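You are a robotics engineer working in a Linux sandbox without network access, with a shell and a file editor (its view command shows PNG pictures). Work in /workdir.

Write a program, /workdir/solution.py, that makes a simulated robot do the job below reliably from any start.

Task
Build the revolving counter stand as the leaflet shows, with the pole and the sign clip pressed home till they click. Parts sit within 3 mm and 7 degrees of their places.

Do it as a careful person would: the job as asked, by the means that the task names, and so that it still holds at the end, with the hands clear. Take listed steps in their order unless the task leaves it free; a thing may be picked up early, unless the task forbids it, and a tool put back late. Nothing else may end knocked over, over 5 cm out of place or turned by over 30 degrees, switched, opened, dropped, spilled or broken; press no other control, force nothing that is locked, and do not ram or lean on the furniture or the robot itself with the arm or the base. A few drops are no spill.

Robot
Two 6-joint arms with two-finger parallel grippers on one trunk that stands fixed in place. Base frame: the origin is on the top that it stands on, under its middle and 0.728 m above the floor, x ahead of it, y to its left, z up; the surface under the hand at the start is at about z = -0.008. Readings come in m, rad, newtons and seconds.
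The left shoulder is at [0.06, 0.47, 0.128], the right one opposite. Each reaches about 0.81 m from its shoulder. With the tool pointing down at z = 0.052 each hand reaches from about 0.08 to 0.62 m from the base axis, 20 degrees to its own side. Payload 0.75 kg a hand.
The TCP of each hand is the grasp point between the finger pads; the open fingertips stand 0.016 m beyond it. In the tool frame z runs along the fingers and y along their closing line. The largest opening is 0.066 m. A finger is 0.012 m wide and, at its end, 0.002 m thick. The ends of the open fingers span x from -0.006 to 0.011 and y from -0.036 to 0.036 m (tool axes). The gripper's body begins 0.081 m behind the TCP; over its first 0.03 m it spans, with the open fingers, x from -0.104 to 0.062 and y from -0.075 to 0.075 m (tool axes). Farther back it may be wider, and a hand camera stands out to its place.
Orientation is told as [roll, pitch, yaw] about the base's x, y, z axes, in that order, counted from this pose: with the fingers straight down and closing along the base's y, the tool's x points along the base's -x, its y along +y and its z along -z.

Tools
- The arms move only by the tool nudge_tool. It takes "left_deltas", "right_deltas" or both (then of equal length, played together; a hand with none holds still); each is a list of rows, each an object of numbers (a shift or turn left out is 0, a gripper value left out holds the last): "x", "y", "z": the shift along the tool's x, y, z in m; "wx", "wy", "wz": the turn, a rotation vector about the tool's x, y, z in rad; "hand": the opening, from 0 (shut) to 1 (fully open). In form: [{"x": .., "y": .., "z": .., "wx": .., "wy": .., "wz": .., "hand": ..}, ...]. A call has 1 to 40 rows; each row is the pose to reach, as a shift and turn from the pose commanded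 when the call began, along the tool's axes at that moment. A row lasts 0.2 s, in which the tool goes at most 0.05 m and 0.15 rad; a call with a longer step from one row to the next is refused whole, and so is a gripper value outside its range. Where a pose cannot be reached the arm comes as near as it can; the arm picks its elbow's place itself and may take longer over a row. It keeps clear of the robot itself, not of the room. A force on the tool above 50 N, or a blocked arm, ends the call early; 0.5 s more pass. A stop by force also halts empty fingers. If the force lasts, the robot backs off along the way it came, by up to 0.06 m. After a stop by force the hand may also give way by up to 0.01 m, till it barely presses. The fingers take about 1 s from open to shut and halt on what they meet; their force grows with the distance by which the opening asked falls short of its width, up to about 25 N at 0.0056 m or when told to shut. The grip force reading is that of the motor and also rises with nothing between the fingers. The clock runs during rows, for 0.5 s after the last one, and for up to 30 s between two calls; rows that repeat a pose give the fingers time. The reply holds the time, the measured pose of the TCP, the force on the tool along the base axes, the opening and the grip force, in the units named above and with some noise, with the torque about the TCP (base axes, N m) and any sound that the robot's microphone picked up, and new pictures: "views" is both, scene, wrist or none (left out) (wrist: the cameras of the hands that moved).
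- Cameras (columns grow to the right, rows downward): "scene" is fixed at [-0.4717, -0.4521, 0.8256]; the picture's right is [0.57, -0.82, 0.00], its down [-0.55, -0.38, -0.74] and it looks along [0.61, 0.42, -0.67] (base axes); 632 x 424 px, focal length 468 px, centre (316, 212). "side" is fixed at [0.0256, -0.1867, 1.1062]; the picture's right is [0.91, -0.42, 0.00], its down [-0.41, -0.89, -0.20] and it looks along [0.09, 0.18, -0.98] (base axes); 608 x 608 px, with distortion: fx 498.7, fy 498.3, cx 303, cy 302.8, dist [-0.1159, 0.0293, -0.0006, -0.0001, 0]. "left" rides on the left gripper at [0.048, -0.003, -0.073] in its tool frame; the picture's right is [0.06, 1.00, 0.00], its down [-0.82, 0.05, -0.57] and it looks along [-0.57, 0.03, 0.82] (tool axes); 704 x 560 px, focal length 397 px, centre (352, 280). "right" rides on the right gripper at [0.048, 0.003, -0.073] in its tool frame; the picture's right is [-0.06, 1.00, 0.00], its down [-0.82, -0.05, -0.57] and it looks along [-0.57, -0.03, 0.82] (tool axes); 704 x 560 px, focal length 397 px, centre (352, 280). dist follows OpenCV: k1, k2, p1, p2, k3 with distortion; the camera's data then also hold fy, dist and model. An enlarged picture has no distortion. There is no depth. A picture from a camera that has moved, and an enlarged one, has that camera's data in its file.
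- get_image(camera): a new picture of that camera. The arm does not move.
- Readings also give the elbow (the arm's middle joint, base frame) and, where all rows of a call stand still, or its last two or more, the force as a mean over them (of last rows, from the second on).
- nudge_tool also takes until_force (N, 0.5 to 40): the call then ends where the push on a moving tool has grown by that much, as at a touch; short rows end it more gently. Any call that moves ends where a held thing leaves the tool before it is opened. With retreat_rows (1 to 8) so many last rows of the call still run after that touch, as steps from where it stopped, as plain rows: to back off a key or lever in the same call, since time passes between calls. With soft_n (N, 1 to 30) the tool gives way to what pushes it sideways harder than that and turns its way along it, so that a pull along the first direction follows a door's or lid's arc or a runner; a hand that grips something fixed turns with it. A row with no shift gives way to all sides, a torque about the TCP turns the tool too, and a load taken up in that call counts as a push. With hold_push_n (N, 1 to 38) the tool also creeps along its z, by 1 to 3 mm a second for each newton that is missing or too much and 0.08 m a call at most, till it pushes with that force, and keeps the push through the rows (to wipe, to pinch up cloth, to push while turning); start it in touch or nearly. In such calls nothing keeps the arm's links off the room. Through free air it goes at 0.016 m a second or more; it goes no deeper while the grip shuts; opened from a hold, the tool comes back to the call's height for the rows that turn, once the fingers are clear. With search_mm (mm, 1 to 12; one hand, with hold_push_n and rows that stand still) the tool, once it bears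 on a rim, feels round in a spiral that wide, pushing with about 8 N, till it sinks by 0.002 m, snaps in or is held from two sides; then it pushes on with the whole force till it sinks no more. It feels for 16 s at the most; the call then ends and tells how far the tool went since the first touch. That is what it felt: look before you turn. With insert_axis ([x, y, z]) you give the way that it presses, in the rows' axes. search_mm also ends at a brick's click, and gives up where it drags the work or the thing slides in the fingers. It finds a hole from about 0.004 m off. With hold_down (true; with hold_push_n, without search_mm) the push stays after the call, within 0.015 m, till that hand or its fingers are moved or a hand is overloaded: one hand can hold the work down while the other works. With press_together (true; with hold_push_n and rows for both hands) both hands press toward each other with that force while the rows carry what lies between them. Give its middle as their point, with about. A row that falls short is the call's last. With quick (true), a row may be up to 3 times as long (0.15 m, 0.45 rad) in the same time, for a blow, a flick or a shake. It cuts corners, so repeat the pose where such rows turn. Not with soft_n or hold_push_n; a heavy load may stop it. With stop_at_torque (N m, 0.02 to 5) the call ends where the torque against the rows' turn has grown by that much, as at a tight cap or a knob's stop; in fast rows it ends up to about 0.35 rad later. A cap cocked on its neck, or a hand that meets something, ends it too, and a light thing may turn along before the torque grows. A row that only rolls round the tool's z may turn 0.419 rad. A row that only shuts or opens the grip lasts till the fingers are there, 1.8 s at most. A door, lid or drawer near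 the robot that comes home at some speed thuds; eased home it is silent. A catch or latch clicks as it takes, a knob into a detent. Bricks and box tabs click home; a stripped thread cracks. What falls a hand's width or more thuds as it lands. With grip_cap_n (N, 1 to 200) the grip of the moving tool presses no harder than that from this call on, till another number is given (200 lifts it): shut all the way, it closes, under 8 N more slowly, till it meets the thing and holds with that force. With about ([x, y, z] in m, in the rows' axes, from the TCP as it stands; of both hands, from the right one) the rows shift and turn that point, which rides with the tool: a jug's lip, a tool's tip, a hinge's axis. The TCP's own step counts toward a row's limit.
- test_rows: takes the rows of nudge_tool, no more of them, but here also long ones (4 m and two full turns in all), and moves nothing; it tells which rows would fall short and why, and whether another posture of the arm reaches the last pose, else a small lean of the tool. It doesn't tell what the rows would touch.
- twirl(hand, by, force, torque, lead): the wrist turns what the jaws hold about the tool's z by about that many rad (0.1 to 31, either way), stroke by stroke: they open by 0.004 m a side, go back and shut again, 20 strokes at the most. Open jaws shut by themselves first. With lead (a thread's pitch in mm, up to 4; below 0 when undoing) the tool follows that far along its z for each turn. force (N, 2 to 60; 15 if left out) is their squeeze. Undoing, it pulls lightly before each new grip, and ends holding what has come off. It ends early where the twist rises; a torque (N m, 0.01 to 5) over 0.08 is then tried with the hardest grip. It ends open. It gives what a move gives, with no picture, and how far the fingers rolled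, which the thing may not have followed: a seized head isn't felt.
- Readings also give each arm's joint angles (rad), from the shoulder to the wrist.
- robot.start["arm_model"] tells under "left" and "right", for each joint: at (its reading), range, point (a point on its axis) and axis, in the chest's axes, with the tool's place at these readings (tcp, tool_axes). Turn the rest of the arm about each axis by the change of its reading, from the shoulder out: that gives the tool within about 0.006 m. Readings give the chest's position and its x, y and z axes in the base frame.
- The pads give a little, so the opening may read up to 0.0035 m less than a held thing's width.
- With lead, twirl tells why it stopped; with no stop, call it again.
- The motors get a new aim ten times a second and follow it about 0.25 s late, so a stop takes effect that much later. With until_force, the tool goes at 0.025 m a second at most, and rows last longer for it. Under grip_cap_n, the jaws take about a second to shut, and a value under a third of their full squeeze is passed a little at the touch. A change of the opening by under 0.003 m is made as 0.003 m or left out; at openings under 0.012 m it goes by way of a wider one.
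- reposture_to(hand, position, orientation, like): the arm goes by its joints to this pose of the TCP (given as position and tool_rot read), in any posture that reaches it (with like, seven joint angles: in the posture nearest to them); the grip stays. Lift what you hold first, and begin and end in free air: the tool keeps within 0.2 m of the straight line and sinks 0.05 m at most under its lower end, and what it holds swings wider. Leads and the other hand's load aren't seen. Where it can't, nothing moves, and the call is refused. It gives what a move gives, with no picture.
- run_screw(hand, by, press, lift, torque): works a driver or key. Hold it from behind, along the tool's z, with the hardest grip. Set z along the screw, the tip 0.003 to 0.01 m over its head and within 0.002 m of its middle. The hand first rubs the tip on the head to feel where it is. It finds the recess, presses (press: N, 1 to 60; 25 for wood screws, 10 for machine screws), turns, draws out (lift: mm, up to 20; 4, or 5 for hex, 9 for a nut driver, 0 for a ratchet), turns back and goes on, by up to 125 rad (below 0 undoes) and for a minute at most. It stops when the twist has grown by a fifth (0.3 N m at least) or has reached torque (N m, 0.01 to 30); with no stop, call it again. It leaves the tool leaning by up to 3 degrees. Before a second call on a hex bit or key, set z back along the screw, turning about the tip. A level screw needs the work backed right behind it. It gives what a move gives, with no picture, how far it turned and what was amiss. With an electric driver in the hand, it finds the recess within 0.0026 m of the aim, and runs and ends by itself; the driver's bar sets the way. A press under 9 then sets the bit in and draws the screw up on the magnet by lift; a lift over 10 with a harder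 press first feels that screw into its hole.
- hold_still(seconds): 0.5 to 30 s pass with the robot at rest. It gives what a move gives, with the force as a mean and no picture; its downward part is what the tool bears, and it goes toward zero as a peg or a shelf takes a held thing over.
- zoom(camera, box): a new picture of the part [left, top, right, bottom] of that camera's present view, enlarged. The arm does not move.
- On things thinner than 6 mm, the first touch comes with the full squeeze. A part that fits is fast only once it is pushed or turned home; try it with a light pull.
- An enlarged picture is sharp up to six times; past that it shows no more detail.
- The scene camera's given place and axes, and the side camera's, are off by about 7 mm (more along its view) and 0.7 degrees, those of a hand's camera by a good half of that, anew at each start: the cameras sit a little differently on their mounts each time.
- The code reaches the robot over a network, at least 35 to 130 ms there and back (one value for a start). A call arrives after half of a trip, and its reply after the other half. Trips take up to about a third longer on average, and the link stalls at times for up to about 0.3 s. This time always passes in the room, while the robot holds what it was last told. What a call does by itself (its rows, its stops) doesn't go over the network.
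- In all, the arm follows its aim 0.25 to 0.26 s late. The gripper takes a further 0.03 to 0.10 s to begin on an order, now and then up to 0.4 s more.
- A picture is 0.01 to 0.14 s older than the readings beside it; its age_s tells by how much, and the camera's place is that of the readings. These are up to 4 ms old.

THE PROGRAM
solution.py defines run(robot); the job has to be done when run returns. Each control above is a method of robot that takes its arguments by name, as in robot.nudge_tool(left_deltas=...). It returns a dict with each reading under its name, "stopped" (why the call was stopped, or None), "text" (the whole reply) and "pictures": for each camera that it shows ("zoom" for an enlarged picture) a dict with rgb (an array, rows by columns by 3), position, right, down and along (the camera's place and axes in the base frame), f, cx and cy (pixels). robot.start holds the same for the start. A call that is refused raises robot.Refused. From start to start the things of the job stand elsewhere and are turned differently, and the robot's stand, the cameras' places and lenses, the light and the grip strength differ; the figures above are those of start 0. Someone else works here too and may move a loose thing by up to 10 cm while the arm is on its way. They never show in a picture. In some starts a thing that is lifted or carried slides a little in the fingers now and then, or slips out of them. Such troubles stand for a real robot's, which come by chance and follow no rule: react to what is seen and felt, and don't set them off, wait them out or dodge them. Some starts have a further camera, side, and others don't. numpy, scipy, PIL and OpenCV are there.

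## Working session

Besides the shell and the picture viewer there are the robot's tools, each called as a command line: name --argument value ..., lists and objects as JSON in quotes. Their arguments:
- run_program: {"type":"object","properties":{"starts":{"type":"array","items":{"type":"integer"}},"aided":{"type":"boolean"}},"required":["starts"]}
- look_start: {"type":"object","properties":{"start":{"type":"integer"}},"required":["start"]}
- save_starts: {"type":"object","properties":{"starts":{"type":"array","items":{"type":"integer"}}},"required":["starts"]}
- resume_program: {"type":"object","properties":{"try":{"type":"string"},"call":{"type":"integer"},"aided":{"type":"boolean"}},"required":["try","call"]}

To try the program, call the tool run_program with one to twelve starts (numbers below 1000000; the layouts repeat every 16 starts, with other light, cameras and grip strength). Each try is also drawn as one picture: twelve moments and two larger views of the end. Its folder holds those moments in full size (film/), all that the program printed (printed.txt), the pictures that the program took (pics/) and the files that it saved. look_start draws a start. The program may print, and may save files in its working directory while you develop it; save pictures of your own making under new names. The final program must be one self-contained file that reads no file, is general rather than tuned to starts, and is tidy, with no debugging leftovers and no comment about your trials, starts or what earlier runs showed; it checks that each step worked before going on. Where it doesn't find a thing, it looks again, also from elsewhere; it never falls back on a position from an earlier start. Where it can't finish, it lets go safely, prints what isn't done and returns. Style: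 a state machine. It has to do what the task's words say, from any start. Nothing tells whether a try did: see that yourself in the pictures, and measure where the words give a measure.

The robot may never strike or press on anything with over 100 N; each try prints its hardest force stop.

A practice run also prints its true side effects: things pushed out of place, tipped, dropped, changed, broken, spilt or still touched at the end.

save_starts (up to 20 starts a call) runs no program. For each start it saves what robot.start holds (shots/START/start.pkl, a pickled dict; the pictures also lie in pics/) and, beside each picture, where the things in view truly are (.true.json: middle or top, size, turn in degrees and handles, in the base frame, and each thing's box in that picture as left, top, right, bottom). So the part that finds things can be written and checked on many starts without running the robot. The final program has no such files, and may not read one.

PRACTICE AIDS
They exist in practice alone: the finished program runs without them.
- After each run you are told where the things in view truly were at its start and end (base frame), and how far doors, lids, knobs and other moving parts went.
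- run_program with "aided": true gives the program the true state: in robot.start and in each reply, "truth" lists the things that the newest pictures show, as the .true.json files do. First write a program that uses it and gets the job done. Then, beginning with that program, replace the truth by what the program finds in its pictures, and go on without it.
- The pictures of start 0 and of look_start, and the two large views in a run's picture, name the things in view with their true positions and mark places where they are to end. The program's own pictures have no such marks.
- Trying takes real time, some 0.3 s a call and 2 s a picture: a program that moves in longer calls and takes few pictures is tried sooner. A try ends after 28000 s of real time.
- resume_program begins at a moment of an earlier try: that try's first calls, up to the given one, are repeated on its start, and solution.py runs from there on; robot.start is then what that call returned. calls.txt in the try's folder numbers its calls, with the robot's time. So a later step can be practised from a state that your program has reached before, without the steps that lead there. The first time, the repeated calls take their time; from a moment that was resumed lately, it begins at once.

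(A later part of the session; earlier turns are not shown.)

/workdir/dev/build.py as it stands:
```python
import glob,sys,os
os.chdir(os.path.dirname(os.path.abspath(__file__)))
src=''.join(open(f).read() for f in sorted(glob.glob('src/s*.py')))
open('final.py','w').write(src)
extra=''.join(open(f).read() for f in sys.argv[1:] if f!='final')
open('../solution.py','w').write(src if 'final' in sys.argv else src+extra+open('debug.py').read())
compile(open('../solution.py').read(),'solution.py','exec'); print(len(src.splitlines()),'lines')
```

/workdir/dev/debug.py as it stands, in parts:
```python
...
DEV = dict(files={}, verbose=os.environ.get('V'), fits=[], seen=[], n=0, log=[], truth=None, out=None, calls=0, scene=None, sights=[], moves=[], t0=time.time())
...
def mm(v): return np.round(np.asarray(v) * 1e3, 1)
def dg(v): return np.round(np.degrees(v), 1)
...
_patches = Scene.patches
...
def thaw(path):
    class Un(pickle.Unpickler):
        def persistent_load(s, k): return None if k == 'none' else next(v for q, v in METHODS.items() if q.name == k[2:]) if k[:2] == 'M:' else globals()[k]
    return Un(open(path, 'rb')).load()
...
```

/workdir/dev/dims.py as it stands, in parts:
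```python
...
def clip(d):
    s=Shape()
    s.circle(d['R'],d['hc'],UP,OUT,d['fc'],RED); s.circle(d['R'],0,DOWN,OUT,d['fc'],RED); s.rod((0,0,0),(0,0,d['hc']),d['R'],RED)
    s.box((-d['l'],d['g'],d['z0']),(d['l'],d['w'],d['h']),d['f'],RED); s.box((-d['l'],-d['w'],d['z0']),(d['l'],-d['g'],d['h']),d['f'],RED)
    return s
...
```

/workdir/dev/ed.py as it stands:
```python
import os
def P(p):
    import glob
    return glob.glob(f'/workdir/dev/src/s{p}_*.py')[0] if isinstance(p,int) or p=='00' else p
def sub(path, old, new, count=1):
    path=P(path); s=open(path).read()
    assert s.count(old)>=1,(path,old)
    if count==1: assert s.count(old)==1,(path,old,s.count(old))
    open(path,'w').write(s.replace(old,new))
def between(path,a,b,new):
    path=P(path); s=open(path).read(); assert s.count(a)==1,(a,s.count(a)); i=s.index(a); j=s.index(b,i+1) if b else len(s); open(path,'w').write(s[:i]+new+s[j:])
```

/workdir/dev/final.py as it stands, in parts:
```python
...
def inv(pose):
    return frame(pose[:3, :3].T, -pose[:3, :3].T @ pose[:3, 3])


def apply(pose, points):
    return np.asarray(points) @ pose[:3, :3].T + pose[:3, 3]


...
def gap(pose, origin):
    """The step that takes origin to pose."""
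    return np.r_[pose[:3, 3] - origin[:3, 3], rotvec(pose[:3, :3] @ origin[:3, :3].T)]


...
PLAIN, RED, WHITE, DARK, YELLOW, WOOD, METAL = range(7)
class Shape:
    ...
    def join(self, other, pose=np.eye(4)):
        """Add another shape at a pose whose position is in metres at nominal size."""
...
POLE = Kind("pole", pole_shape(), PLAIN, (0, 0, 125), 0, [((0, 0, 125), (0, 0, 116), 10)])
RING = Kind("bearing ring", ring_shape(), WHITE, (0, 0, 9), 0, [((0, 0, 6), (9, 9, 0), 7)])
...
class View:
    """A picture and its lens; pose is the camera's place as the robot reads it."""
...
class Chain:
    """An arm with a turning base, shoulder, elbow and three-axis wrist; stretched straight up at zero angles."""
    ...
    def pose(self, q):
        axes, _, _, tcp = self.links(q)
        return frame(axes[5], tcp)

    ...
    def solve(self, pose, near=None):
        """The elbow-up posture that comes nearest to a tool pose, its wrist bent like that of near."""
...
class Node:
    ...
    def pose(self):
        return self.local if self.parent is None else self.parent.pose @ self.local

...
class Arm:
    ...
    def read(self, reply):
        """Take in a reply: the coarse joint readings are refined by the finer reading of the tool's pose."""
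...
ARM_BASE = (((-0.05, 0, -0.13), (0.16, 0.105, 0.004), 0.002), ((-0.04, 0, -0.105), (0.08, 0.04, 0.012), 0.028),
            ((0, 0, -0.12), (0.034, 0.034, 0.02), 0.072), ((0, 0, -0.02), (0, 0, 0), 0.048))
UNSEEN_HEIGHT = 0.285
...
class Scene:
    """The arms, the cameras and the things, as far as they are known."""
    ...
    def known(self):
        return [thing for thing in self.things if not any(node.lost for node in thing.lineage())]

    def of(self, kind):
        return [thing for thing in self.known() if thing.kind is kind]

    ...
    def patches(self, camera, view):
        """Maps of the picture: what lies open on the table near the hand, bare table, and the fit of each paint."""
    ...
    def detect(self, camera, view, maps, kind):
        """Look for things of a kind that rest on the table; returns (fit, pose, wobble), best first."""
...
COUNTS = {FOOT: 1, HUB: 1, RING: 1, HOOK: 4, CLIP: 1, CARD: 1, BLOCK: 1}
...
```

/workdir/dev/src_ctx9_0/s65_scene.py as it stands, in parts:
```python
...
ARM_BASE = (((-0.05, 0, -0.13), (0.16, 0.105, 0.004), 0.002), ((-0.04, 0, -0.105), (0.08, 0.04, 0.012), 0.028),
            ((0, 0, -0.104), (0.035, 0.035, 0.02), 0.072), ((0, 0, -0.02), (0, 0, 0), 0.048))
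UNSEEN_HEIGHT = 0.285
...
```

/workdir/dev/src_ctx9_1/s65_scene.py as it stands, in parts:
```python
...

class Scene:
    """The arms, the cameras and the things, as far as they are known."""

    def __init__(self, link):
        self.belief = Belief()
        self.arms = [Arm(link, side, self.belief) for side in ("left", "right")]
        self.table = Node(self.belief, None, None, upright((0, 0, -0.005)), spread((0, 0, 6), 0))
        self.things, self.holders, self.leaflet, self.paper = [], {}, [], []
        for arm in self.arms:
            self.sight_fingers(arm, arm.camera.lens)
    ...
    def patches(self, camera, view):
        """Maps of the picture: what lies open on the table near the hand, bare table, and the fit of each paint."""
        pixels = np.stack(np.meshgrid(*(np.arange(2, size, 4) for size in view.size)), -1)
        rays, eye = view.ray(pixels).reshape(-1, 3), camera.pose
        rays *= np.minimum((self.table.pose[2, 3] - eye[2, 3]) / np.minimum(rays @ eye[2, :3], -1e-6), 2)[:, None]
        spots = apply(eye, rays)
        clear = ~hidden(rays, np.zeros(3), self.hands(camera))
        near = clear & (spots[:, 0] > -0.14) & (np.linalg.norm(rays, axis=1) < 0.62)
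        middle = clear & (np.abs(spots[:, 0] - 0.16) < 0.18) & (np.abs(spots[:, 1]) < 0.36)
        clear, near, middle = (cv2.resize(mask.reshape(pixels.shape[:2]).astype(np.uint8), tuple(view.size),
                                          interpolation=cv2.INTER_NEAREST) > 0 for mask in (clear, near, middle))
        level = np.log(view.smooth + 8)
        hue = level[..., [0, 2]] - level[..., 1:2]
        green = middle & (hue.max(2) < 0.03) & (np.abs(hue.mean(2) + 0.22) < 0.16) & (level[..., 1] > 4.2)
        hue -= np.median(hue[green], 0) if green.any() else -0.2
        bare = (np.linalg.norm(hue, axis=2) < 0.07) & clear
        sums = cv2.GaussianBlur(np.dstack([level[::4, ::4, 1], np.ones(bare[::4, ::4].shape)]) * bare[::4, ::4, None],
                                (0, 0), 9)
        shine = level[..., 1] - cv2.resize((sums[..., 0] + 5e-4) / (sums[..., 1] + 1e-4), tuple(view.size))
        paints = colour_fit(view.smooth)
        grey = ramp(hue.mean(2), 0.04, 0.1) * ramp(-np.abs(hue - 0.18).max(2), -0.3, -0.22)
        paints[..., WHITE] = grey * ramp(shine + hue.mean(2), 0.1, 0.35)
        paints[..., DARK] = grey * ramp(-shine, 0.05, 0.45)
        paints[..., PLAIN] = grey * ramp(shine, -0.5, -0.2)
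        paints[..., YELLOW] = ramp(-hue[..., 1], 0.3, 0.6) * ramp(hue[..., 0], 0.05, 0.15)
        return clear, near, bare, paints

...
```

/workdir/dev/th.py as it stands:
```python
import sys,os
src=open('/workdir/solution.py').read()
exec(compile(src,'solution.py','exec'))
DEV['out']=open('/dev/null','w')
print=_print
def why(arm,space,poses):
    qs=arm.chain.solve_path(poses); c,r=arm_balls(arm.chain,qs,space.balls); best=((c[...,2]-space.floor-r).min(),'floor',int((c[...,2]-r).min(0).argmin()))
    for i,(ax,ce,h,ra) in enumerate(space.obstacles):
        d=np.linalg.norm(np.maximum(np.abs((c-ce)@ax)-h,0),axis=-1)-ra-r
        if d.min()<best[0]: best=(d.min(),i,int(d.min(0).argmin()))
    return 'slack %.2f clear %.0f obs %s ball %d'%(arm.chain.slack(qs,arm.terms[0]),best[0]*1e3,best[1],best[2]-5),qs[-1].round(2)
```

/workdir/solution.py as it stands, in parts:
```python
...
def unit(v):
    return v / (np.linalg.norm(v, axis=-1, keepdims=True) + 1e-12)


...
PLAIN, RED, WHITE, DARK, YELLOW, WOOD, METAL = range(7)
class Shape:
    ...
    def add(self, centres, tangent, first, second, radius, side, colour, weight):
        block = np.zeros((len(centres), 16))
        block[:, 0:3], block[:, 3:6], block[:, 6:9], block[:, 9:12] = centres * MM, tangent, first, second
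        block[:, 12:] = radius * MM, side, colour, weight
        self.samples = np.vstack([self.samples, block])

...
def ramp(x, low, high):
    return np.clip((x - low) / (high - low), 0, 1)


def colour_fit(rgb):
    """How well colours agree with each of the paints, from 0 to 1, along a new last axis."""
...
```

```bash
cd /workdir/dev; cat src/s30_vision.py | sed -n 1,125p; cat stock3.py | head -40
```

```text
# ---------------------------------------------------------------- fitting shapes to pictures

def ramp(x, low, high):
    return np.clip((x - low) / (high - low), 0, 1)


def colour_fit(rgb):
    """How well colours agree with each of the paints, from 0 to 1, along a new last axis."""
    r, g, b = rgb[..., 0] + 8, rgb[..., 1] + 8, rgb[..., 2] + 8
    top = np.maximum(np.maximum(r, g), b)
    low = np.minimum(np.minimum(r, g), b)
    return np.stack([np.ones_like(r),
                     ramp(r / g / np.maximum(g / b, 1) ** 0.6, 1.14, 1.36),
                     ramp(top, 50, 110) * ramp(low / top, 0.55, 0.75),
                     ramp(-top, -170, -115) * ramp(low / top, 0.5, 0.7),
                     ramp(g / b, 1.5, 2.1) * ramp(g / r, 0.5, 0.62),
                     ramp(r / b, 1.15, 1.45) * ramp(g / r, 0.5, 0.6) * ramp(r / g, 0.95, 1.05),
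                     ramp(top, 45, 75)], -1)


class View:
    """A picture and its lens; pose is the camera's place as the robot reads it."""

    def __init__(self, picture):
        self.rgb = picture["rgb"]
        self.focal = float(picture["f"])
        self.centre = np.array([picture["cx"], picture["cy"]], float) - 0.5
        u, _, v = np.linalg.svd(np.array([picture["right"], picture["down"], picture["along"]], float).T)
        self.pose = frame(u @ v, picture["position"])
        self.size = np.array(self.rgb.shape[1::-1])
        self.smooth = cv2.GaussianBlur(self.rgb.astype(np.float32), (0, 0), 0.8)

    def project(self, points):
        return points[..., :2] / np.maximum(points[..., 2:], 1e-4) * self.focal + self.centre

    def ray(self, pixel):
        xy = (np.asarray(pixel, float) - self.centre) / self.focal
        return np.concatenate([xy, np.ones(xy.shape[:-1] + (1,))], -1)

    def holds(self, pixels, margin=4):
        return np.all((pixels > margin) & (pixels < self.size - 1 - margin), -1)

    def sample(self, pixels):
        grid = pixels.reshape(len(pixels), -1, 2).astype(np.float32)
        values = cv2.remap(self.smooth, grid[..., 0], grid[..., 1], cv2.INTER_LINEAR, borderMode=cv2.BORDER_REPLICATE)
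        return values.reshape(pixels.shape[:-1] + (-1,))


class Trace:
    """The visible edge samples of a shape at a pose in the camera's frame, and how they move with that pose."""

    def __init__(self, view, shape, pose, scale, blockers=()):
        eye = inv(pose)[:3, 3] / scale
        points, tangent, normal, on, rim = shape.outline(eye)
        placed = apply(pose, points * scale)
        on &= placed[:, 2] > 0.02
        index = np.flatnonzero(on)
        index = index[~hidden(points[index], eye, shape.solids)]
        self.unhidden = len(index)
        index = index[view.holds(view.project(placed[index]))]
        index = index[~hidden(placed[index], np.zeros(3), blockers)]
        self.index, self.points, self.rim = index, placed[index], rim[index]
        self.colour, self.weight = shape.samples[index, 14].astype(int), shape.samples[index, 15]
        if abs(unit(eye)[2]) < 0.9:
            self.colour[self.colour == METAL] = PLAIN
        self.pixels = view.project(self.points)
        along = unit(view.project(self.points + tangent[index] @ pose[:3, :3].T * 1e-5) - self.pixels)
        outward = view.project(self.points + normal[index] @ pose[:3, :3].T * 1e-5) - self.pixels
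        across = np.c_[-along[:, 1], along[:, 0]]
        self.along = along
        self.across = across * np.where(np.sum(across * outward, 1) < 0, -1, 1)[:, None]
        shift = np.stack([view.project(self.points + axis * 1e-6) - self.pixels for axis in np.eye(3)], -1) / 1e-6
        self.motion = np.concatenate([shift, np.cross((self.points - pose[:3, 3])[:, None], shift)], -1)
        self.slope = np.einsum("ni,nij->nj", self.across, self.motion)
        self.pixel_size = self.points[:, 2] / view.focal
        self.blur = np.hypot(0.45, np.where(self.rim, 0.03 * MM, 0.03 * MM + 0.35 * shape.samples[index, 12])
                             / self.pixel_size)

    def edges(self, view, reach):
        """The offsets of the few best edges across each sample within reach pixels, their strengths and merits."""
        steps = np.arange(-reach - 3, reach + 4)
        span = np.clip(0.45 * MM / self.pixel_size, 0.7, 3.0)[:, None, None] * np.arange(-2, 3)[:, None]
        grid = (self.pixels[:, None, None] + steps[:, None, None] * self.across[:, None, None]
                + (span * self.along[:, None])[:, None])
        profile = view.sample(grid).mean(2)
        paint = np.take_along_axis(colour_fit(profile), self.colour[:, None, None], 2)[..., 0]
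        level = np.log(profile + 25)
        change = level[:, 2:] - level[:, :-2]
        grey = change.mean(2)
        strength = np.sqrt(grey ** 2 + 2.0 * np.sum((change - grey[..., None]) ** 2, 2))
        left, middle, right = strength[:, 1:-3], strength[:, 2:-2], strength[:, 3:-1]
        peak = (middle >= left) & (middle > right) & view.holds(grid[:, 3:-3, 2], 1)
        fine = 0.5 * (left - right) / np.minimum(left - 2 * middle + right, -1e-9)
        inside = np.maximum(paint[:, :-6], paint[:, 1:-5])
        value = np.where(peak, middle * (0.25 + 0.75 * inside), 0)
        best = np.argsort(-value, 1)[:, :5]
        offset = np.take_along_axis(steps[3:-3] + np.clip(fine, -0.5, 0.5), best, 1)
        sure = peak * ramp(middle, 0.5 * EDGE_FLOOR, 2.5 * EDGE_FLOOR) * (0.4 + 0.6 * ramp(inside, 0, 0.6))
        return offset, np.take_along_axis(value, best, 1), np.take_along_axis(sure, best, 1)


class Fit:
    """A pose in the camera's frame, what the edges alone tell about it, and the share of the edges that were found."""

    def __init__(self, pose, scale):
        self.pose, self.scale = pose, scale
        self.info = self.pull = None
        self.share, self.count, self.unhidden = 0.0, 0, 0


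EDGE_FLOOR = 0.035


def refine(view, shape, pose, scale, prior, prior_cov, screens, windows):
    """Draw the shape's edges onto the picture's edges, in ever narrower windows (pixels)."""
    prior_info, fit = np.linalg.inv(prior_cov), Fit(pose, scale)
    for window in windows:
        trace = Trace(view, shape, fit.pose, scale, screens)
        if len(trace.index) < 8:
            return Fit(pose, scale)
        width = np.maximum(window, 2.2 * trace.blur)
        offset, value, sure = trace.edges(view, int(2.5 * width.max()) + 1)
        start, step = gap(fit.pose, prior), np.zeros(6)
exec(open('th.py').read())
import glob
ims=[]
def one(d):
    start,log,_=pickle.load(open(d+'/rec.pkl','rb'))
    job=thaw(sorted(glob.glob(d+'/job*.pkl'))[0]); sc=job.scene
    T={e['name']:e for n,k,r in log[:27] for e in r.get('truth') or []}; out=''
    for a in sc.arms: a.read(start)
    for i,(n,k,r) in enumerate(log[:12]):
        if 'left_position' in r:
            for a in sc.arms: a.read(r)
        if n=='get_image' and i+1 in (7,11):
            cam=sc.arms[1].camera; p=r['pictures'][k['camera']]; view=View({**p,'rgb':cv2.imread(d+'/'+p['rgb'])[...,::-1].copy()})
            clear,near,bare,paints=_patches(sc,cam,view)
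            level=np.log(view.smooth+8); hue=level[...,[0,2]]-level[...,1:2]; t=np.median(hue[bare],0); 
            px=view.project(apply(inv(cam.pose),T['sign card']['centre'])); yy,xx=np.mgrid[:560,:704]; at=np.hypot(xx-px[0],yy-px[1])<90
            y=-hue[...,1]-0.0*hue[...,0]; w=near&~at&(paints[...,WOOD]>0.5)
            w=cv2.erode(np.uint8(w),np.ones((3,3),np.uint8))>0
            top=lambda m:(hue[m][np.argsort(-y[m])[:150]].mean(0)-t).round(2)
            out+=' | table %s card %s'%(t.round(2),top(at))+(' wood %s'%top(w&(xx>352)) if i==6 else '')
    print(d[-7:],out)
for d in sorted(sum((glob.glob(f'/workdir/runs/{a}*') for a in sys.argv[1:]),[])): one(d)
```

```bash
cd /workdir/dev; cat src/s50_belief.py | sed -n 1,136p | grep -n "class Camera" -A40
```

```text
118:class Camera(Node):
119-    """The camera on an arm's hand."""
120-
121-    def __init__(self, arm):
122-        self.link, self.name, self.lens = arm.link, arm.side, View(arm.link.start["pictures"][arm.side])
123-        mount = inv(arm.chain.pose(arm.motors)) @ self.lens.pose
124-        super().__init__(arm.belief, None, arm, mount, turned_spread(spread((2.5, 2.5, 5), 0.3), mount[:3, :3]))
125-
126-    def picture(self, point=None):
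127-        """A new picture; where a point is given, it is enlarged around that."""
128-        lens = self.lens
129-        if point is not None:
130-            spot = apply(inv(self.pose), point)
131-            size = lens.size * (0.56 + 0.044 / max(spot[2], 1e-3)) * lens.focal / lens.size[1]
132-            if size[0] < 0.85 * lens.size[0]:
133-                corner = np.clip(lens.project(spot) - size / 2, 0, lens.size - size)
134-                box = np.r_[corner, corner + size].astype(int).tolist()
135-                return View(self.link.call("zoom", camera=self.name, box=box)["pictures"]["zoom"])
136-        return View(self.link.call("get_image", camera=self.name)["pictures"][self.name])
```

```bash
cd /workdir/dev; python3 - <<'E'
from ed import *
sub(65,"((0, 0, -0.12), (0.034, 0.034, 0.02), 0.072)","((0, 0, -0.104), (0.035, 0.035, 0.02), 0.072)")
E
python3 build.py; cat > rg.py <<'E'
exec(open('th.py').read())
import glob,json
job=thaw(sorted(glob.glob('/workdir/runs/030_start111/job*.pkl'))[2]); sc=job.scene; cam=sc.arms[0].camera; ims=[]
sc.of(RING)[0].lost=True; DEV['out']=sys.stdout; DEV['verbose']=1
for n,px in ((95,(191,55)),(100,(247,259)),(119,(277,219)),(85,None),(25,None),(27,None)):
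    f='/workdir/runs/029_start111/pics/%03d_left'%n; p=json.load(open(f+'.json')); view=View({**p,'rgb':cv2.imread(f+'.png')[...,::-1].copy()})
    a=cam.parent; st=pickle.load(open('/workdir/runs/030_start111/rec.pkl','rb'))[0]; a.read(st); mount=inv(a.chain.pose(a.motors))@View(st['pictures']['left']).pose
    a.motors=a.chain.solve(view.pose@inv(mount))
    maps=clear,near,bare,paints=_patches(sc,cam,view)
    print(n,[(round(f.share,2),mm(p[:3,3])) for f,p,w in sc.detect(cam,view,maps,RING)])
    if px:
        x,y=px; print(view.rgb[y,x-24:x-2:3].tolist(), paints[y,x-24:x-2:3,WHITE].round(2),bare[y,x-24:x-2:3]*1)
        ims.append(np.vstack([view.rgb[:300,:450,::-1],np.dstack([paints[:300,:450,WHITE]*255,bare[:300,:450]*100,paints[:300,:450,WHITE]*255]).astype(np.uint8)]))
cv2.imwrite('m.png',np.hstack(ims))
E
python3 rg.py
```

```text
2123 lines
95 []
[[211, 231, 210], [199, 217, 197], [255, 255, 252], [246, 247, 239], [247, 246, 240], [255, 255, 255], [78, 82, 73], [49, 53, 49]] [0.   0.   0.11 0.24 0.27 0.   0.   0.  ] [1 1 0 0 0 0 1 0]
100 []
[[230, 250, 227], [227, 247, 224], [220, 240, 216], [245, 255, 242], [254, 255, 251], [255, 255, 255], [70, 68, 61], [80, 81, 75]] [0.   0.   0.   0.   0.19 0.21 0.   0.  ] [1 1 1 0 0 0 0 0]
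119 []
[[212, 229, 209], [211, 230, 209], [181, 194, 179], [247, 247, 240], [249, 248, 242], [255, 255, 252], [79, 82, 77], [84, 87, 85]] [0.   0.   0.   0.23 0.24 0.   0.   0.  ] [1 1 1 0 0 0 0 0]
[  0]    v001 candidate bearing ring share 0.94 overlap 0.81 px [346. 117.]
85 [(np.float64(0.94), array([  3.7, 133.6,  -9.8]))]
25 []
27 []
```

View /workdir/dev/m.png

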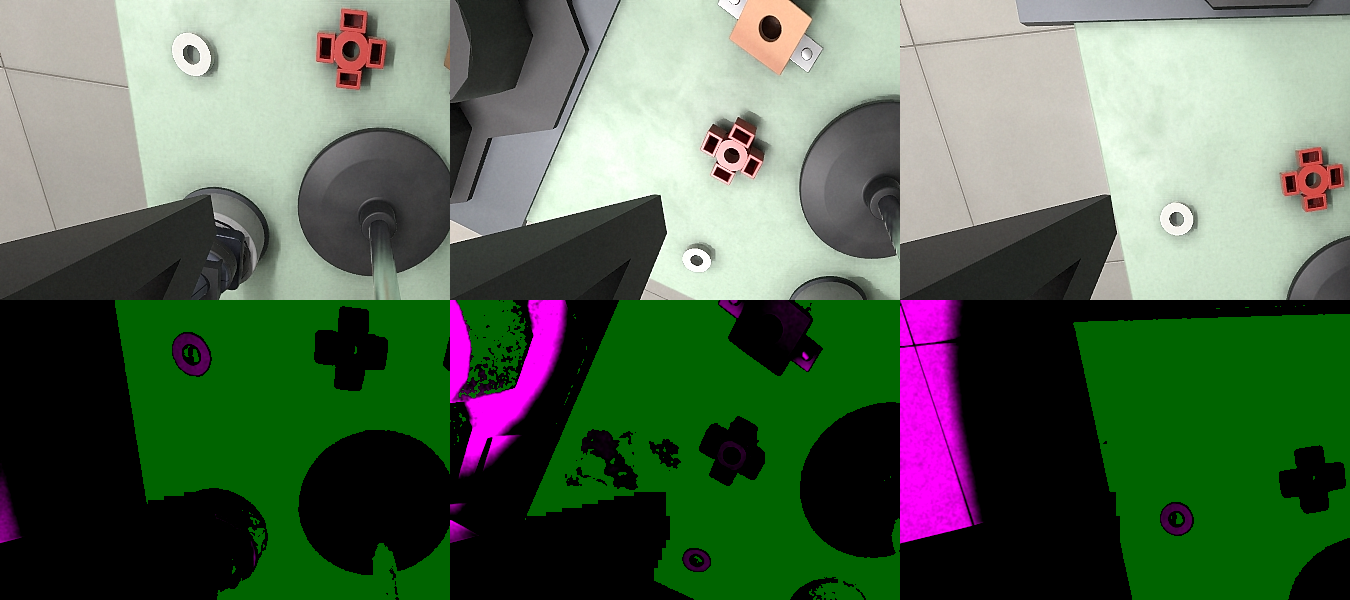

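```bash
cd /workdir/dev; cat > bench.py <<'E'
"""bench.py GAIN RUN.. : detection rate per kind over the recorded scan pictures (optionally re-exposed)"""
exec(open('th.py').read())
import glob,collections
Scene.patches=_patches; locate=_locate; Scene.overlap=_overlap
gain=np.array(eval(sys.argv[1]))*np.ones(3); S=collections.defaultdict(lambda:[0,0,0,0]); t0=time.time(); notes=[]
for d in sorted(sum((glob.glob(f'/workdir/runs/{a}*') for a in sys.argv[2:]),[])):
    start,log,_=pickle.load(open(d+'/rec.pkl','rb')); jf=sorted(glob.glob(d+'/job*.pkl'))[0]; N=int(jf[-7:-4])
    job=thaw(jf); sc=job.scene; things=[t for t in sc.known() if t.kind is not POLE]; hits=collections.Counter()
    for a in sc.arms: a.read(start)
    for i,(n,k,r) in enumerate(log[:N],1):
        if 'left_position' in r:
            for a in sc.arms: a.read(r)
        if n!='get_image': continue
        cam=sc.arms[k['camera']=='right'].camera; p=r['pictures'][k['camera']]
        view=View({**p,'rgb':np.clip(cv2.imread(d+'/'+p['rgb'])[...,::-1]*gain,0,255).astype(np.uint8)}); maps=sc.patches(cam,view)
        for kind in COUNTS:
            mine=[t for t in things if t.kind is kind]
            for t in mine: t.lost=True
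            found=[apply(cam.pose@f.pose,kind.mark*f.scale) for f,_,_ in sc.detect(cam,view,maps,kind)]
            for t in mine: t.lost=False
            for x in found:
                dd=[np.linalg.norm(x-apply(t.pose,kind.mark)) for t in mine]
                if min(dd)<0.025: hits[mine[int(np.argmin(dd))]]+=1
                else: S[kind.name][3]+=1; notes.append(f'FP {d[-7:]} c{i} {kind.name} {mm(x).round()}')
    for t in things:
        s=S[t.kind.name]; s[0]+=hits[t]; s[1]+=hits[t]==0; s[2]+=hits[t]==1
        if not hits[t]: notes.append(f'MISS {d[-7:]} {t.kind.name}')
print('gain',gain,'[hits,never,once,FP]',dict(S),'%.0fs'%(time.time()-t0)); print('; '.join(notes[:12]))
E
for p in "1 1.3" "0.6 1.5"; do for g in $p; do python3 bench.py $g 026 030 & done; wait; done
```

```text
gain [1. 1. 1.] [hits,never,once,FP] {'foot': [85, 0, 0, 0], 'hook': [286, 1, 1, 0], 'sign clip': [153, 0, 0, 25], 'sign card': [40, 0, 1, 0], 'hub': [44, 1, 0, 2], 'bearing ring': [32, 0, 3, 0], "pole's block": [70, 0, 0, 0]} 376s
FP start71 c18 sign clip [344. -50. -14.]; FP start71 c18 sign clip [344. -50. -13.]; FP start71 c26 sign clip [342. -44. -10.]; FP start71 c26 sign clip [342. -45. -10.]; FP start73 c26 sign clip [ 274. -107.   -2.]; FP start73 c26 sign clip [ 274. -106.   -2.]; FP start74 c26 sign clip [ 226. -173.  -10.]; FP start74 c26 sign clip [ 226. -172.  -10.]; FP start76 c20 sign clip [ 184. -161.   -3.]; FP start76 c26 sign clip [ 182. -160.   -3.]; FP start77 c18 hub [ 28. 316. -36.]; FP start77 c18 hub [ 28. 316. -35.]
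gain [1.3 1.3 1.3] [hits,never,once,FP] {'foot': [86, 0, 0, 0], 'hook': [237, 7, 1, 0], 'sign clip': [147, 0, 0, 32], 'sign card': [35, 2, 1, 1], 'hub': [35, 1, 0, 1], 'bearing ring': [14, 9, 0, 0], "pole's block": [70, 0, 0, 0]} 377s
MISS start69 sign card; FP start71 c18 sign clip [345. -51. -15.]; FP start71 c18 sign clip [345. -51. -15.]; FP start71 c26 sign clip [343. -45. -11.]; FP start71 c26 sign clip [343. -45. -12.]; MISS start71 hook; MISS start71 bearing ring; FP start72 c26 sign clip [ 218. -169.   -3.]; FP start72 c26 sign clip [ 218. -169.   -2.]; FP start73 c20 sign clip [ 278. -118.  -15.]; FP start73 c26 sign clip [ 274. -108.   -3.]; FP start73 c26 sign clip [ 274. -108.   -4.]
Still running in the background as job /tmp/bash_jobs.1000/3d6c322b5948 (pid 9814).
```

```bash
cat /tmp/bash_jobs.1000/3d6c322b5948/stdout | tail -n +5 | cut -c1-330; sleep 150; cat /tmp/bash_jobs.1000/3d6c322b5948/stdout | tail -n +5 | grep gain | cut -c1-330; cd /workdir; python3 - <<'E'
import glob,cv2,numpy as np
R=[]
for d in sorted(glob.glob('runs/02[4-9]*')):
    for side in ('left','right'):
        fs=[f for f in sorted(glob.glob(d+f'/pics/*_{side}.png')) if '000_' not in f][:4]
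        v=[]
        for f in fs:
            im=cv2.imread(f)[::4,::4].astype(float)+8; h=np.log(im[...,[2,0]]/im[...,1:2]); g=(h.max(2)<0.03)&(abs(h.mean(2)+0.22)<0.18)&(im[...,1]>66)
            v.append((np.percentile(im[g][:,1],90)-8,np.median(im[g][:,1])-8,*np.median(h[g],0)))
        R.append((d[5:],side,*np.round(np.mean(v,0),2)))
R.sort(key=lambda r:r[2]); print(len(R)); [print(*r) for r in R[:3]+R[len(R)//2:len(R)//2+1]+R[-8:]]
R.sort(key=lambda r:r[4]+r[5]); print(); [print(*r) for r in R[:2]+R[-5:]]
E
```

```text
gain [0.6 0.6 0.6] [hits,never,once,FP] {'foot': [85, 0, 0, 0], 'hook': [304, 0, 0, 0], 'sign clip': [162, 0, 0, 16], 'sign card': [39, 0, 3, 0], 'hub': [43, 1, 1, 2], 'bearing ring': [29, 3, 0, 0], "pole's block": [70, 0, 0, 0]} 334s
gain [1.5 1.5 1.5] [hits,never,once,FP] {'foot': [85, 0, 0, 0], 'hook': [155, 15, 6, 0], 'sign clip': [143, 0, 0, 32], 'sign card': [47, 0, 2, 0], 'hub': [24, 6, 0, 2], 'bearing ring': [7, 12, 1, 0], "pole's block": [64, 0, 0, 0]} 351s
120
024_start58 right 118.0 104.5 -0.1 -0.02
025_start64 right 121.75 106.25 -0.03 -0.16
029_start107 right 124.75 114.0 -0.1 0.0
025_start65 left 172.75 142.5 -0.2 -0.03
026_start73 right 221.0 176.25 -0.13 -0.23
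025_start66 left 221.75 172.5 -0.2 -0.11
024_start53 left 223.5 180.25 -0.1 -0.21
026_start75 right 223.5 189.25 -0.15 -0.03
026_start78 right 228.5 185.0 -0.1 -0.17
026_start77 left 234.0 197.0 -0.21 -0.12
029_start111 left 234.25 193.75 -0.1 -0.11
029_start111 right 242.0 210.75 -0.16 -0.1

024_start50 left 144.75 125.75 -0.21 -0.28
024_start45 left 181.75 155.0 -0.18 -0.22
028_start90 left 175.0 151.75 -0.05 -0.09
024_start58 right 118.0 104.5 -0.1 -0.02
029_start106 left 217.75 192.25 -0.13 0.01
029_start107 right 124.75 114.0 -0.1 0.0
026_start80 right 148.0 132.25 -0.05 -0.04
```

```bash
cd /workdir/dev; python3 - <<'E'
s=open('bench.py').read()
s=s.replace("for kind in COUNTS:","for kind in eval(os.environ.get('K','COUNTS')):").replace("t for t in sc.known() if t.kind is not POLE","t for t in sc.known() if t.kind in eval(os.environ.get('K','COUNTS'))")
s=s.replace("dd=[np.linalg.norm(x-apply(t.pose,kind.mark)) for t in mine]","e=cam.pose[:3,3]; dd=[np.linalg.norm(np.cross(unit(x-e),apply(t.pose,kind.mark)-e)) for t in mine]")
s=s.replace("if min(dd)<0.025: hits[mine[int(np.argmin(dd))]]+=1","if min(dd)<0.025: got.add((i,mine[int(np.argmin(dd))]))").replace("hits=collections.Counter()","got=set()").replace("    for t in things:\n","    hits=collections.Counter(t for _,t in got)\n    for t in things:\n")
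s=s.replace("exec(open('th.py').read())","import os; os.environ['OMP_NUM_THREADS']=os.environ['OPENBLAS_NUM_THREADS']='1'\nexec(open('th.py').read().replace('/workdir/solution.py',os.environ.get('S','/workdir/solution.py'))); cv2.setNumThreads(1)")
open('bench.py','w').write(s)
E
cp ../solution.py /tmp/old_solution.py
python3 - <<'E'
from ed import *
s=open('src/s65_scene.py').read()
a=s.index('        green = middle &'); b=s.index('        return clear, near, bare, paints')
s=s[:a]+'''        hue -= table_hue(hue[middle & (level[..., 1] > 4.1)][::5])
        bare = (np.linalg.norm(hue, axis=2) < 0.07) & clear
        sums = cv2.GaussianBlur(np.dstack([level[::4, ::4, 1], np.ones(bare[::4, ::4].shape)]) * bare[::4, ::4, None],
                                (0, 0), 9)
        shine = level[..., 1] - cv2.resize((sums[..., 0] + 5e-4) / (sums[..., 1] + 1e-4), tuple(view.size))
        paints = colour_fit(view.smooth)
        dull = ramp(-np.abs(hue - 0.18).max(2), -0.3, -0.22)
        grey = ramp(hue.mean(2), 0.04, 0.1) * dull
        paints[..., WHITE] = dull * pallor(view)
        paints[..., DARK] = grey * ramp(-shine, 0.05, 0.45)
        paints[..., PLAIN] = grey * ramp(shine, -0.5, -0.2)
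        paints[..., YELLOW] = ramp(-hue[..., 1], 0.3, 0.6) * ramp(hue[..., 0], -0.02, 0.08)
'''+s[b:]
s=s.replace('''class Scene:
''','''def table_hue(hues):
    """The hue of the table, which is the greenest large surface among the given hues."""
    if not len(hues):
        return -0.2
    greenest = np.median(hues[hues.sum(1) <= np.percentile(hues.sum(1), 40)], 0)
    return np.median(np.vstack([hues[np.linalg.norm(hues - greenest, axis=1) < 0.09], greenest]), 0)


def pallor(view):
    """How far each pixel is lighter and less green than its surroundings, which counts more where these are bright."""
    around = cv2.resize(cv2.medianBlur(np.uint8(view.smooth[::4, ::4]), 21), tuple(view.size)) + 8.0
    room = np.clip(np.log(263 / around[..., [0, 2]].mean(2)) / 0.6, 0.2, 1)
    excess = np.log((view.smooth + 8) / around) / room[..., None]
    lighter = excess[..., [0, 2]].mean(2)
    return ramp(lighter, 0.08, 0.3) * ramp(lighter - excess[..., 1], 0.03, 0.08)


class Scene:
''')
open('src/s65_scene.py','w').write(s)
E
python3 build.py; python3 rg.py | grep -v '^\[\['; export K='(RING,HOOK,CARD)'; for g in 1 1.3; do S=/tmp/old_solution.py python3 bench.py $g 026 030 | cut -c1-400 | sed 's/^/OLD /' & python3 bench.py $g 026 030 | cut -c1-600; wait; done
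```

```text
2140 lines
[  0]    v001 candidate bearing ring share 0.88 overlap 0.87 px [195.  53.]
95 [(np.float64(0.88), array([-31.2, 179.1,  -9.8]))]
[  0]    v002 candidate bearing ring share 0.91 overlap 0.78 px [248. 255.]
100 [(np.float64(0.91), array([-31.7, 179.8,  -9.8]))]
[  0]    v003 candidate bearing ring share 0.90 overlap 0.92 px [278. 217.]
119 [(np.float64(0.9), array([-32.3, 180.1,  -9.8]))]
[  0]    v004 candidate bearing ring share 0.94 overlap 0.81 px [346. 117.]
85 [(np.float64(0.94), array([  3.4, 133.5,  -9.8]))]
25 []
[  0]    v005 candidate bearing ring share 0.89 overlap 0.89 px [219. 120.]
27 [(np.float64(0.89), array([  3.9, 130.4,  -9.8]))]
OLD gain [1. 1. 1.] [hits,never,once,FP] {'hook': [157, 1, 2, 0], 'sign card': [22, 0, 9, 0], 'bearing ring': [32, 0, 3, 0]} 138s
OLD MISS tart111 hook
gain [1. 1. 1.] [hits,never,once,FP] {'hook': [160, 0, 4, 0], 'sign card': [22, 0, 9, 0], 'bearing ring': [39, 0, 1, 0]} 205s

OLD gain [1.3 1.3 1.3] [hits,never,once,FP] {'hook': [134, 7, 4, 0], 'sign card': [20, 2, 7, 0], 'bearing ring': [14, 9, 0, 0]} 133s
OLD MISS start69 sign card; MISS start71 hook; MISS start71 bearing ring; MISS start73 bearing ring; MISS start75 hook; MISS start75 hook; MISS start75 hook; MISS start75 sign card; MISS start75 bearing ring; MISS start77 bearing ring; MISS start78 bearing ring; MISS start79 bearing ring
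gain [1.3 1.3 1.3] [hits,never,once,FP] {'hook': [137, 4, 5, 0], 'sign card': [21, 0, 10, 0], 'bearing ring': [28, 3, 2, 0]} 247s
MISS start71 hook; MISS start73 bearing ring; MISS start75 hook; MISS tart106 bearing ring; MISS tart111 hook; MISS tart111 hook; MISS tart111 bearing ring
```

```bash
cd /workdir/dev; cp ../solution.py /tmp/new_solution.py; (for g in '1' '(1.06,0.96,1.06)' '(1.1,1,0.9)' '(0.9,1,1.1)' 0.75; do S=/tmp/old_solution.py python3 bench.py $g 026 | cut -c1-400 | sed 's/^/OLD /' > /tmp/bo.txt & S=/tmp/new_solution.py python3 bench.py $g 026 | cut -c1-500 > /tmp/bn.txt; wait; cat /tmp/bo.txt /tmp/bn.txt; done > /tmp/bench_all.txt 2>&1 &) ; sed -n 1,117p src/s50_belief.py | grep -n "def loosen" -A14
```

```text
97:    def loosen(self, times=1.0):
98-        self.belief.cov[self.slot, self.slot] += self.slack * times ** 2
99-
100-    def correct(self, change):
101-        self.local = stepped(self.local, change)
102-
103-    @property
104-    def pose(self):
105-        return self.local if self.parent is None else self.parent.pose @ self.local
106-
107-    def motion(self, point):
108-        """How a point that rides on this node moves, and how the node turns, with the filter's state."""
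109-        if self.parent is None:
110-            slope, axes = np.zeros((6, len(self.belief.cov))), np.eye(3)
111-        else:
```

```bash
cd /workdir/dev; python3 - <<'E'
exec(open('th.py').read())
import glob,re
R=[];G=[]
for f in sorted(glob.glob('/workdir/runs/02[2-8]*/rec.pkl')+glob.glob('/workdir/runs/030*/rec.pkl')):
    start,log,moves=pickle.load(open(f,'rb')); c=Chain(start,'left')
    g=np.array([gap(c.pose(m[4]-m[6]),c.pose(m[3])) for m in moves]); a,b=np.linalg.norm(g[:,:3],axis=1),np.linalg.norm(g[:,3:],axis=1)
    R.append((mm(a.max()),dg(b.max()),f[14:26]))
    if 'start106' in f: print(mm(a[a>0.012][:4]),dg(b[a>0.012][:4]))
    L=open(f[:-7]+'log.txt').read().splitlines()
    for l,n in zip(L,L[1:]):
        if 'settle' in l and 'fingers 0.0' in n: G.append((round(np.linalg.norm(np.array(re.findall(r'to \[([^\]]*)\]',l)[0].split(),float)),1),f[14:26],l[:5]))
print([(float(a),float(b),n) for a,b,n in sorted(R)[-9:]]); print([(float(b),n) for a,b,n in sorted(R,key=lambda r:r[1])[-5:]]); print(len(G),[(float(a),b,c) for a,b,c in sorted(G)[-12:]])
E
```

```text
[41.7 25.7 29.  31.6] [7.1 6.6 6.7 6.9]
[(12.5, 1.4, '024_start51/'), (12.7, 1.1, '027_start81/'), (13.2, 1.4, '024_start54/'), (13.6, 1.6, '025_start67/'), (14.2, 1.4, '023_start3/r'), (14.9, 1.8, '025_start61/'), (15.4, 1.6, '028_start83/'), (25.3, 4.4, '027_start86/'), (53.2, 7.9, '030_start106')]
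[(1.6, '028_start87/'), (1.6, '028_start90/'), (1.8, '025_start61/'), (4.4, '027_start86/'), (7.9, '030_start106')]
563 [(2.3, '027_start83/', '[474]'), (2.4, '025_start61/', '[319]'), (2.5, '023_start3/r', '[289]'), (2.7, '027_start83/', '[522]'), (3.1, '022_start3/r', '[253]'), (3.2, '022_start3/r', '[206]'), (3.3, '026_start75/', '[304]'), (3.4, '023_start3/r', '[207]'), (3.5, '023_start3/r', '[368]'), (4.4, '022_start3/r', '[159]'), (4.4, '023_start3/r', '[328]'), (29.9, '030_start106', '[344]')]
```

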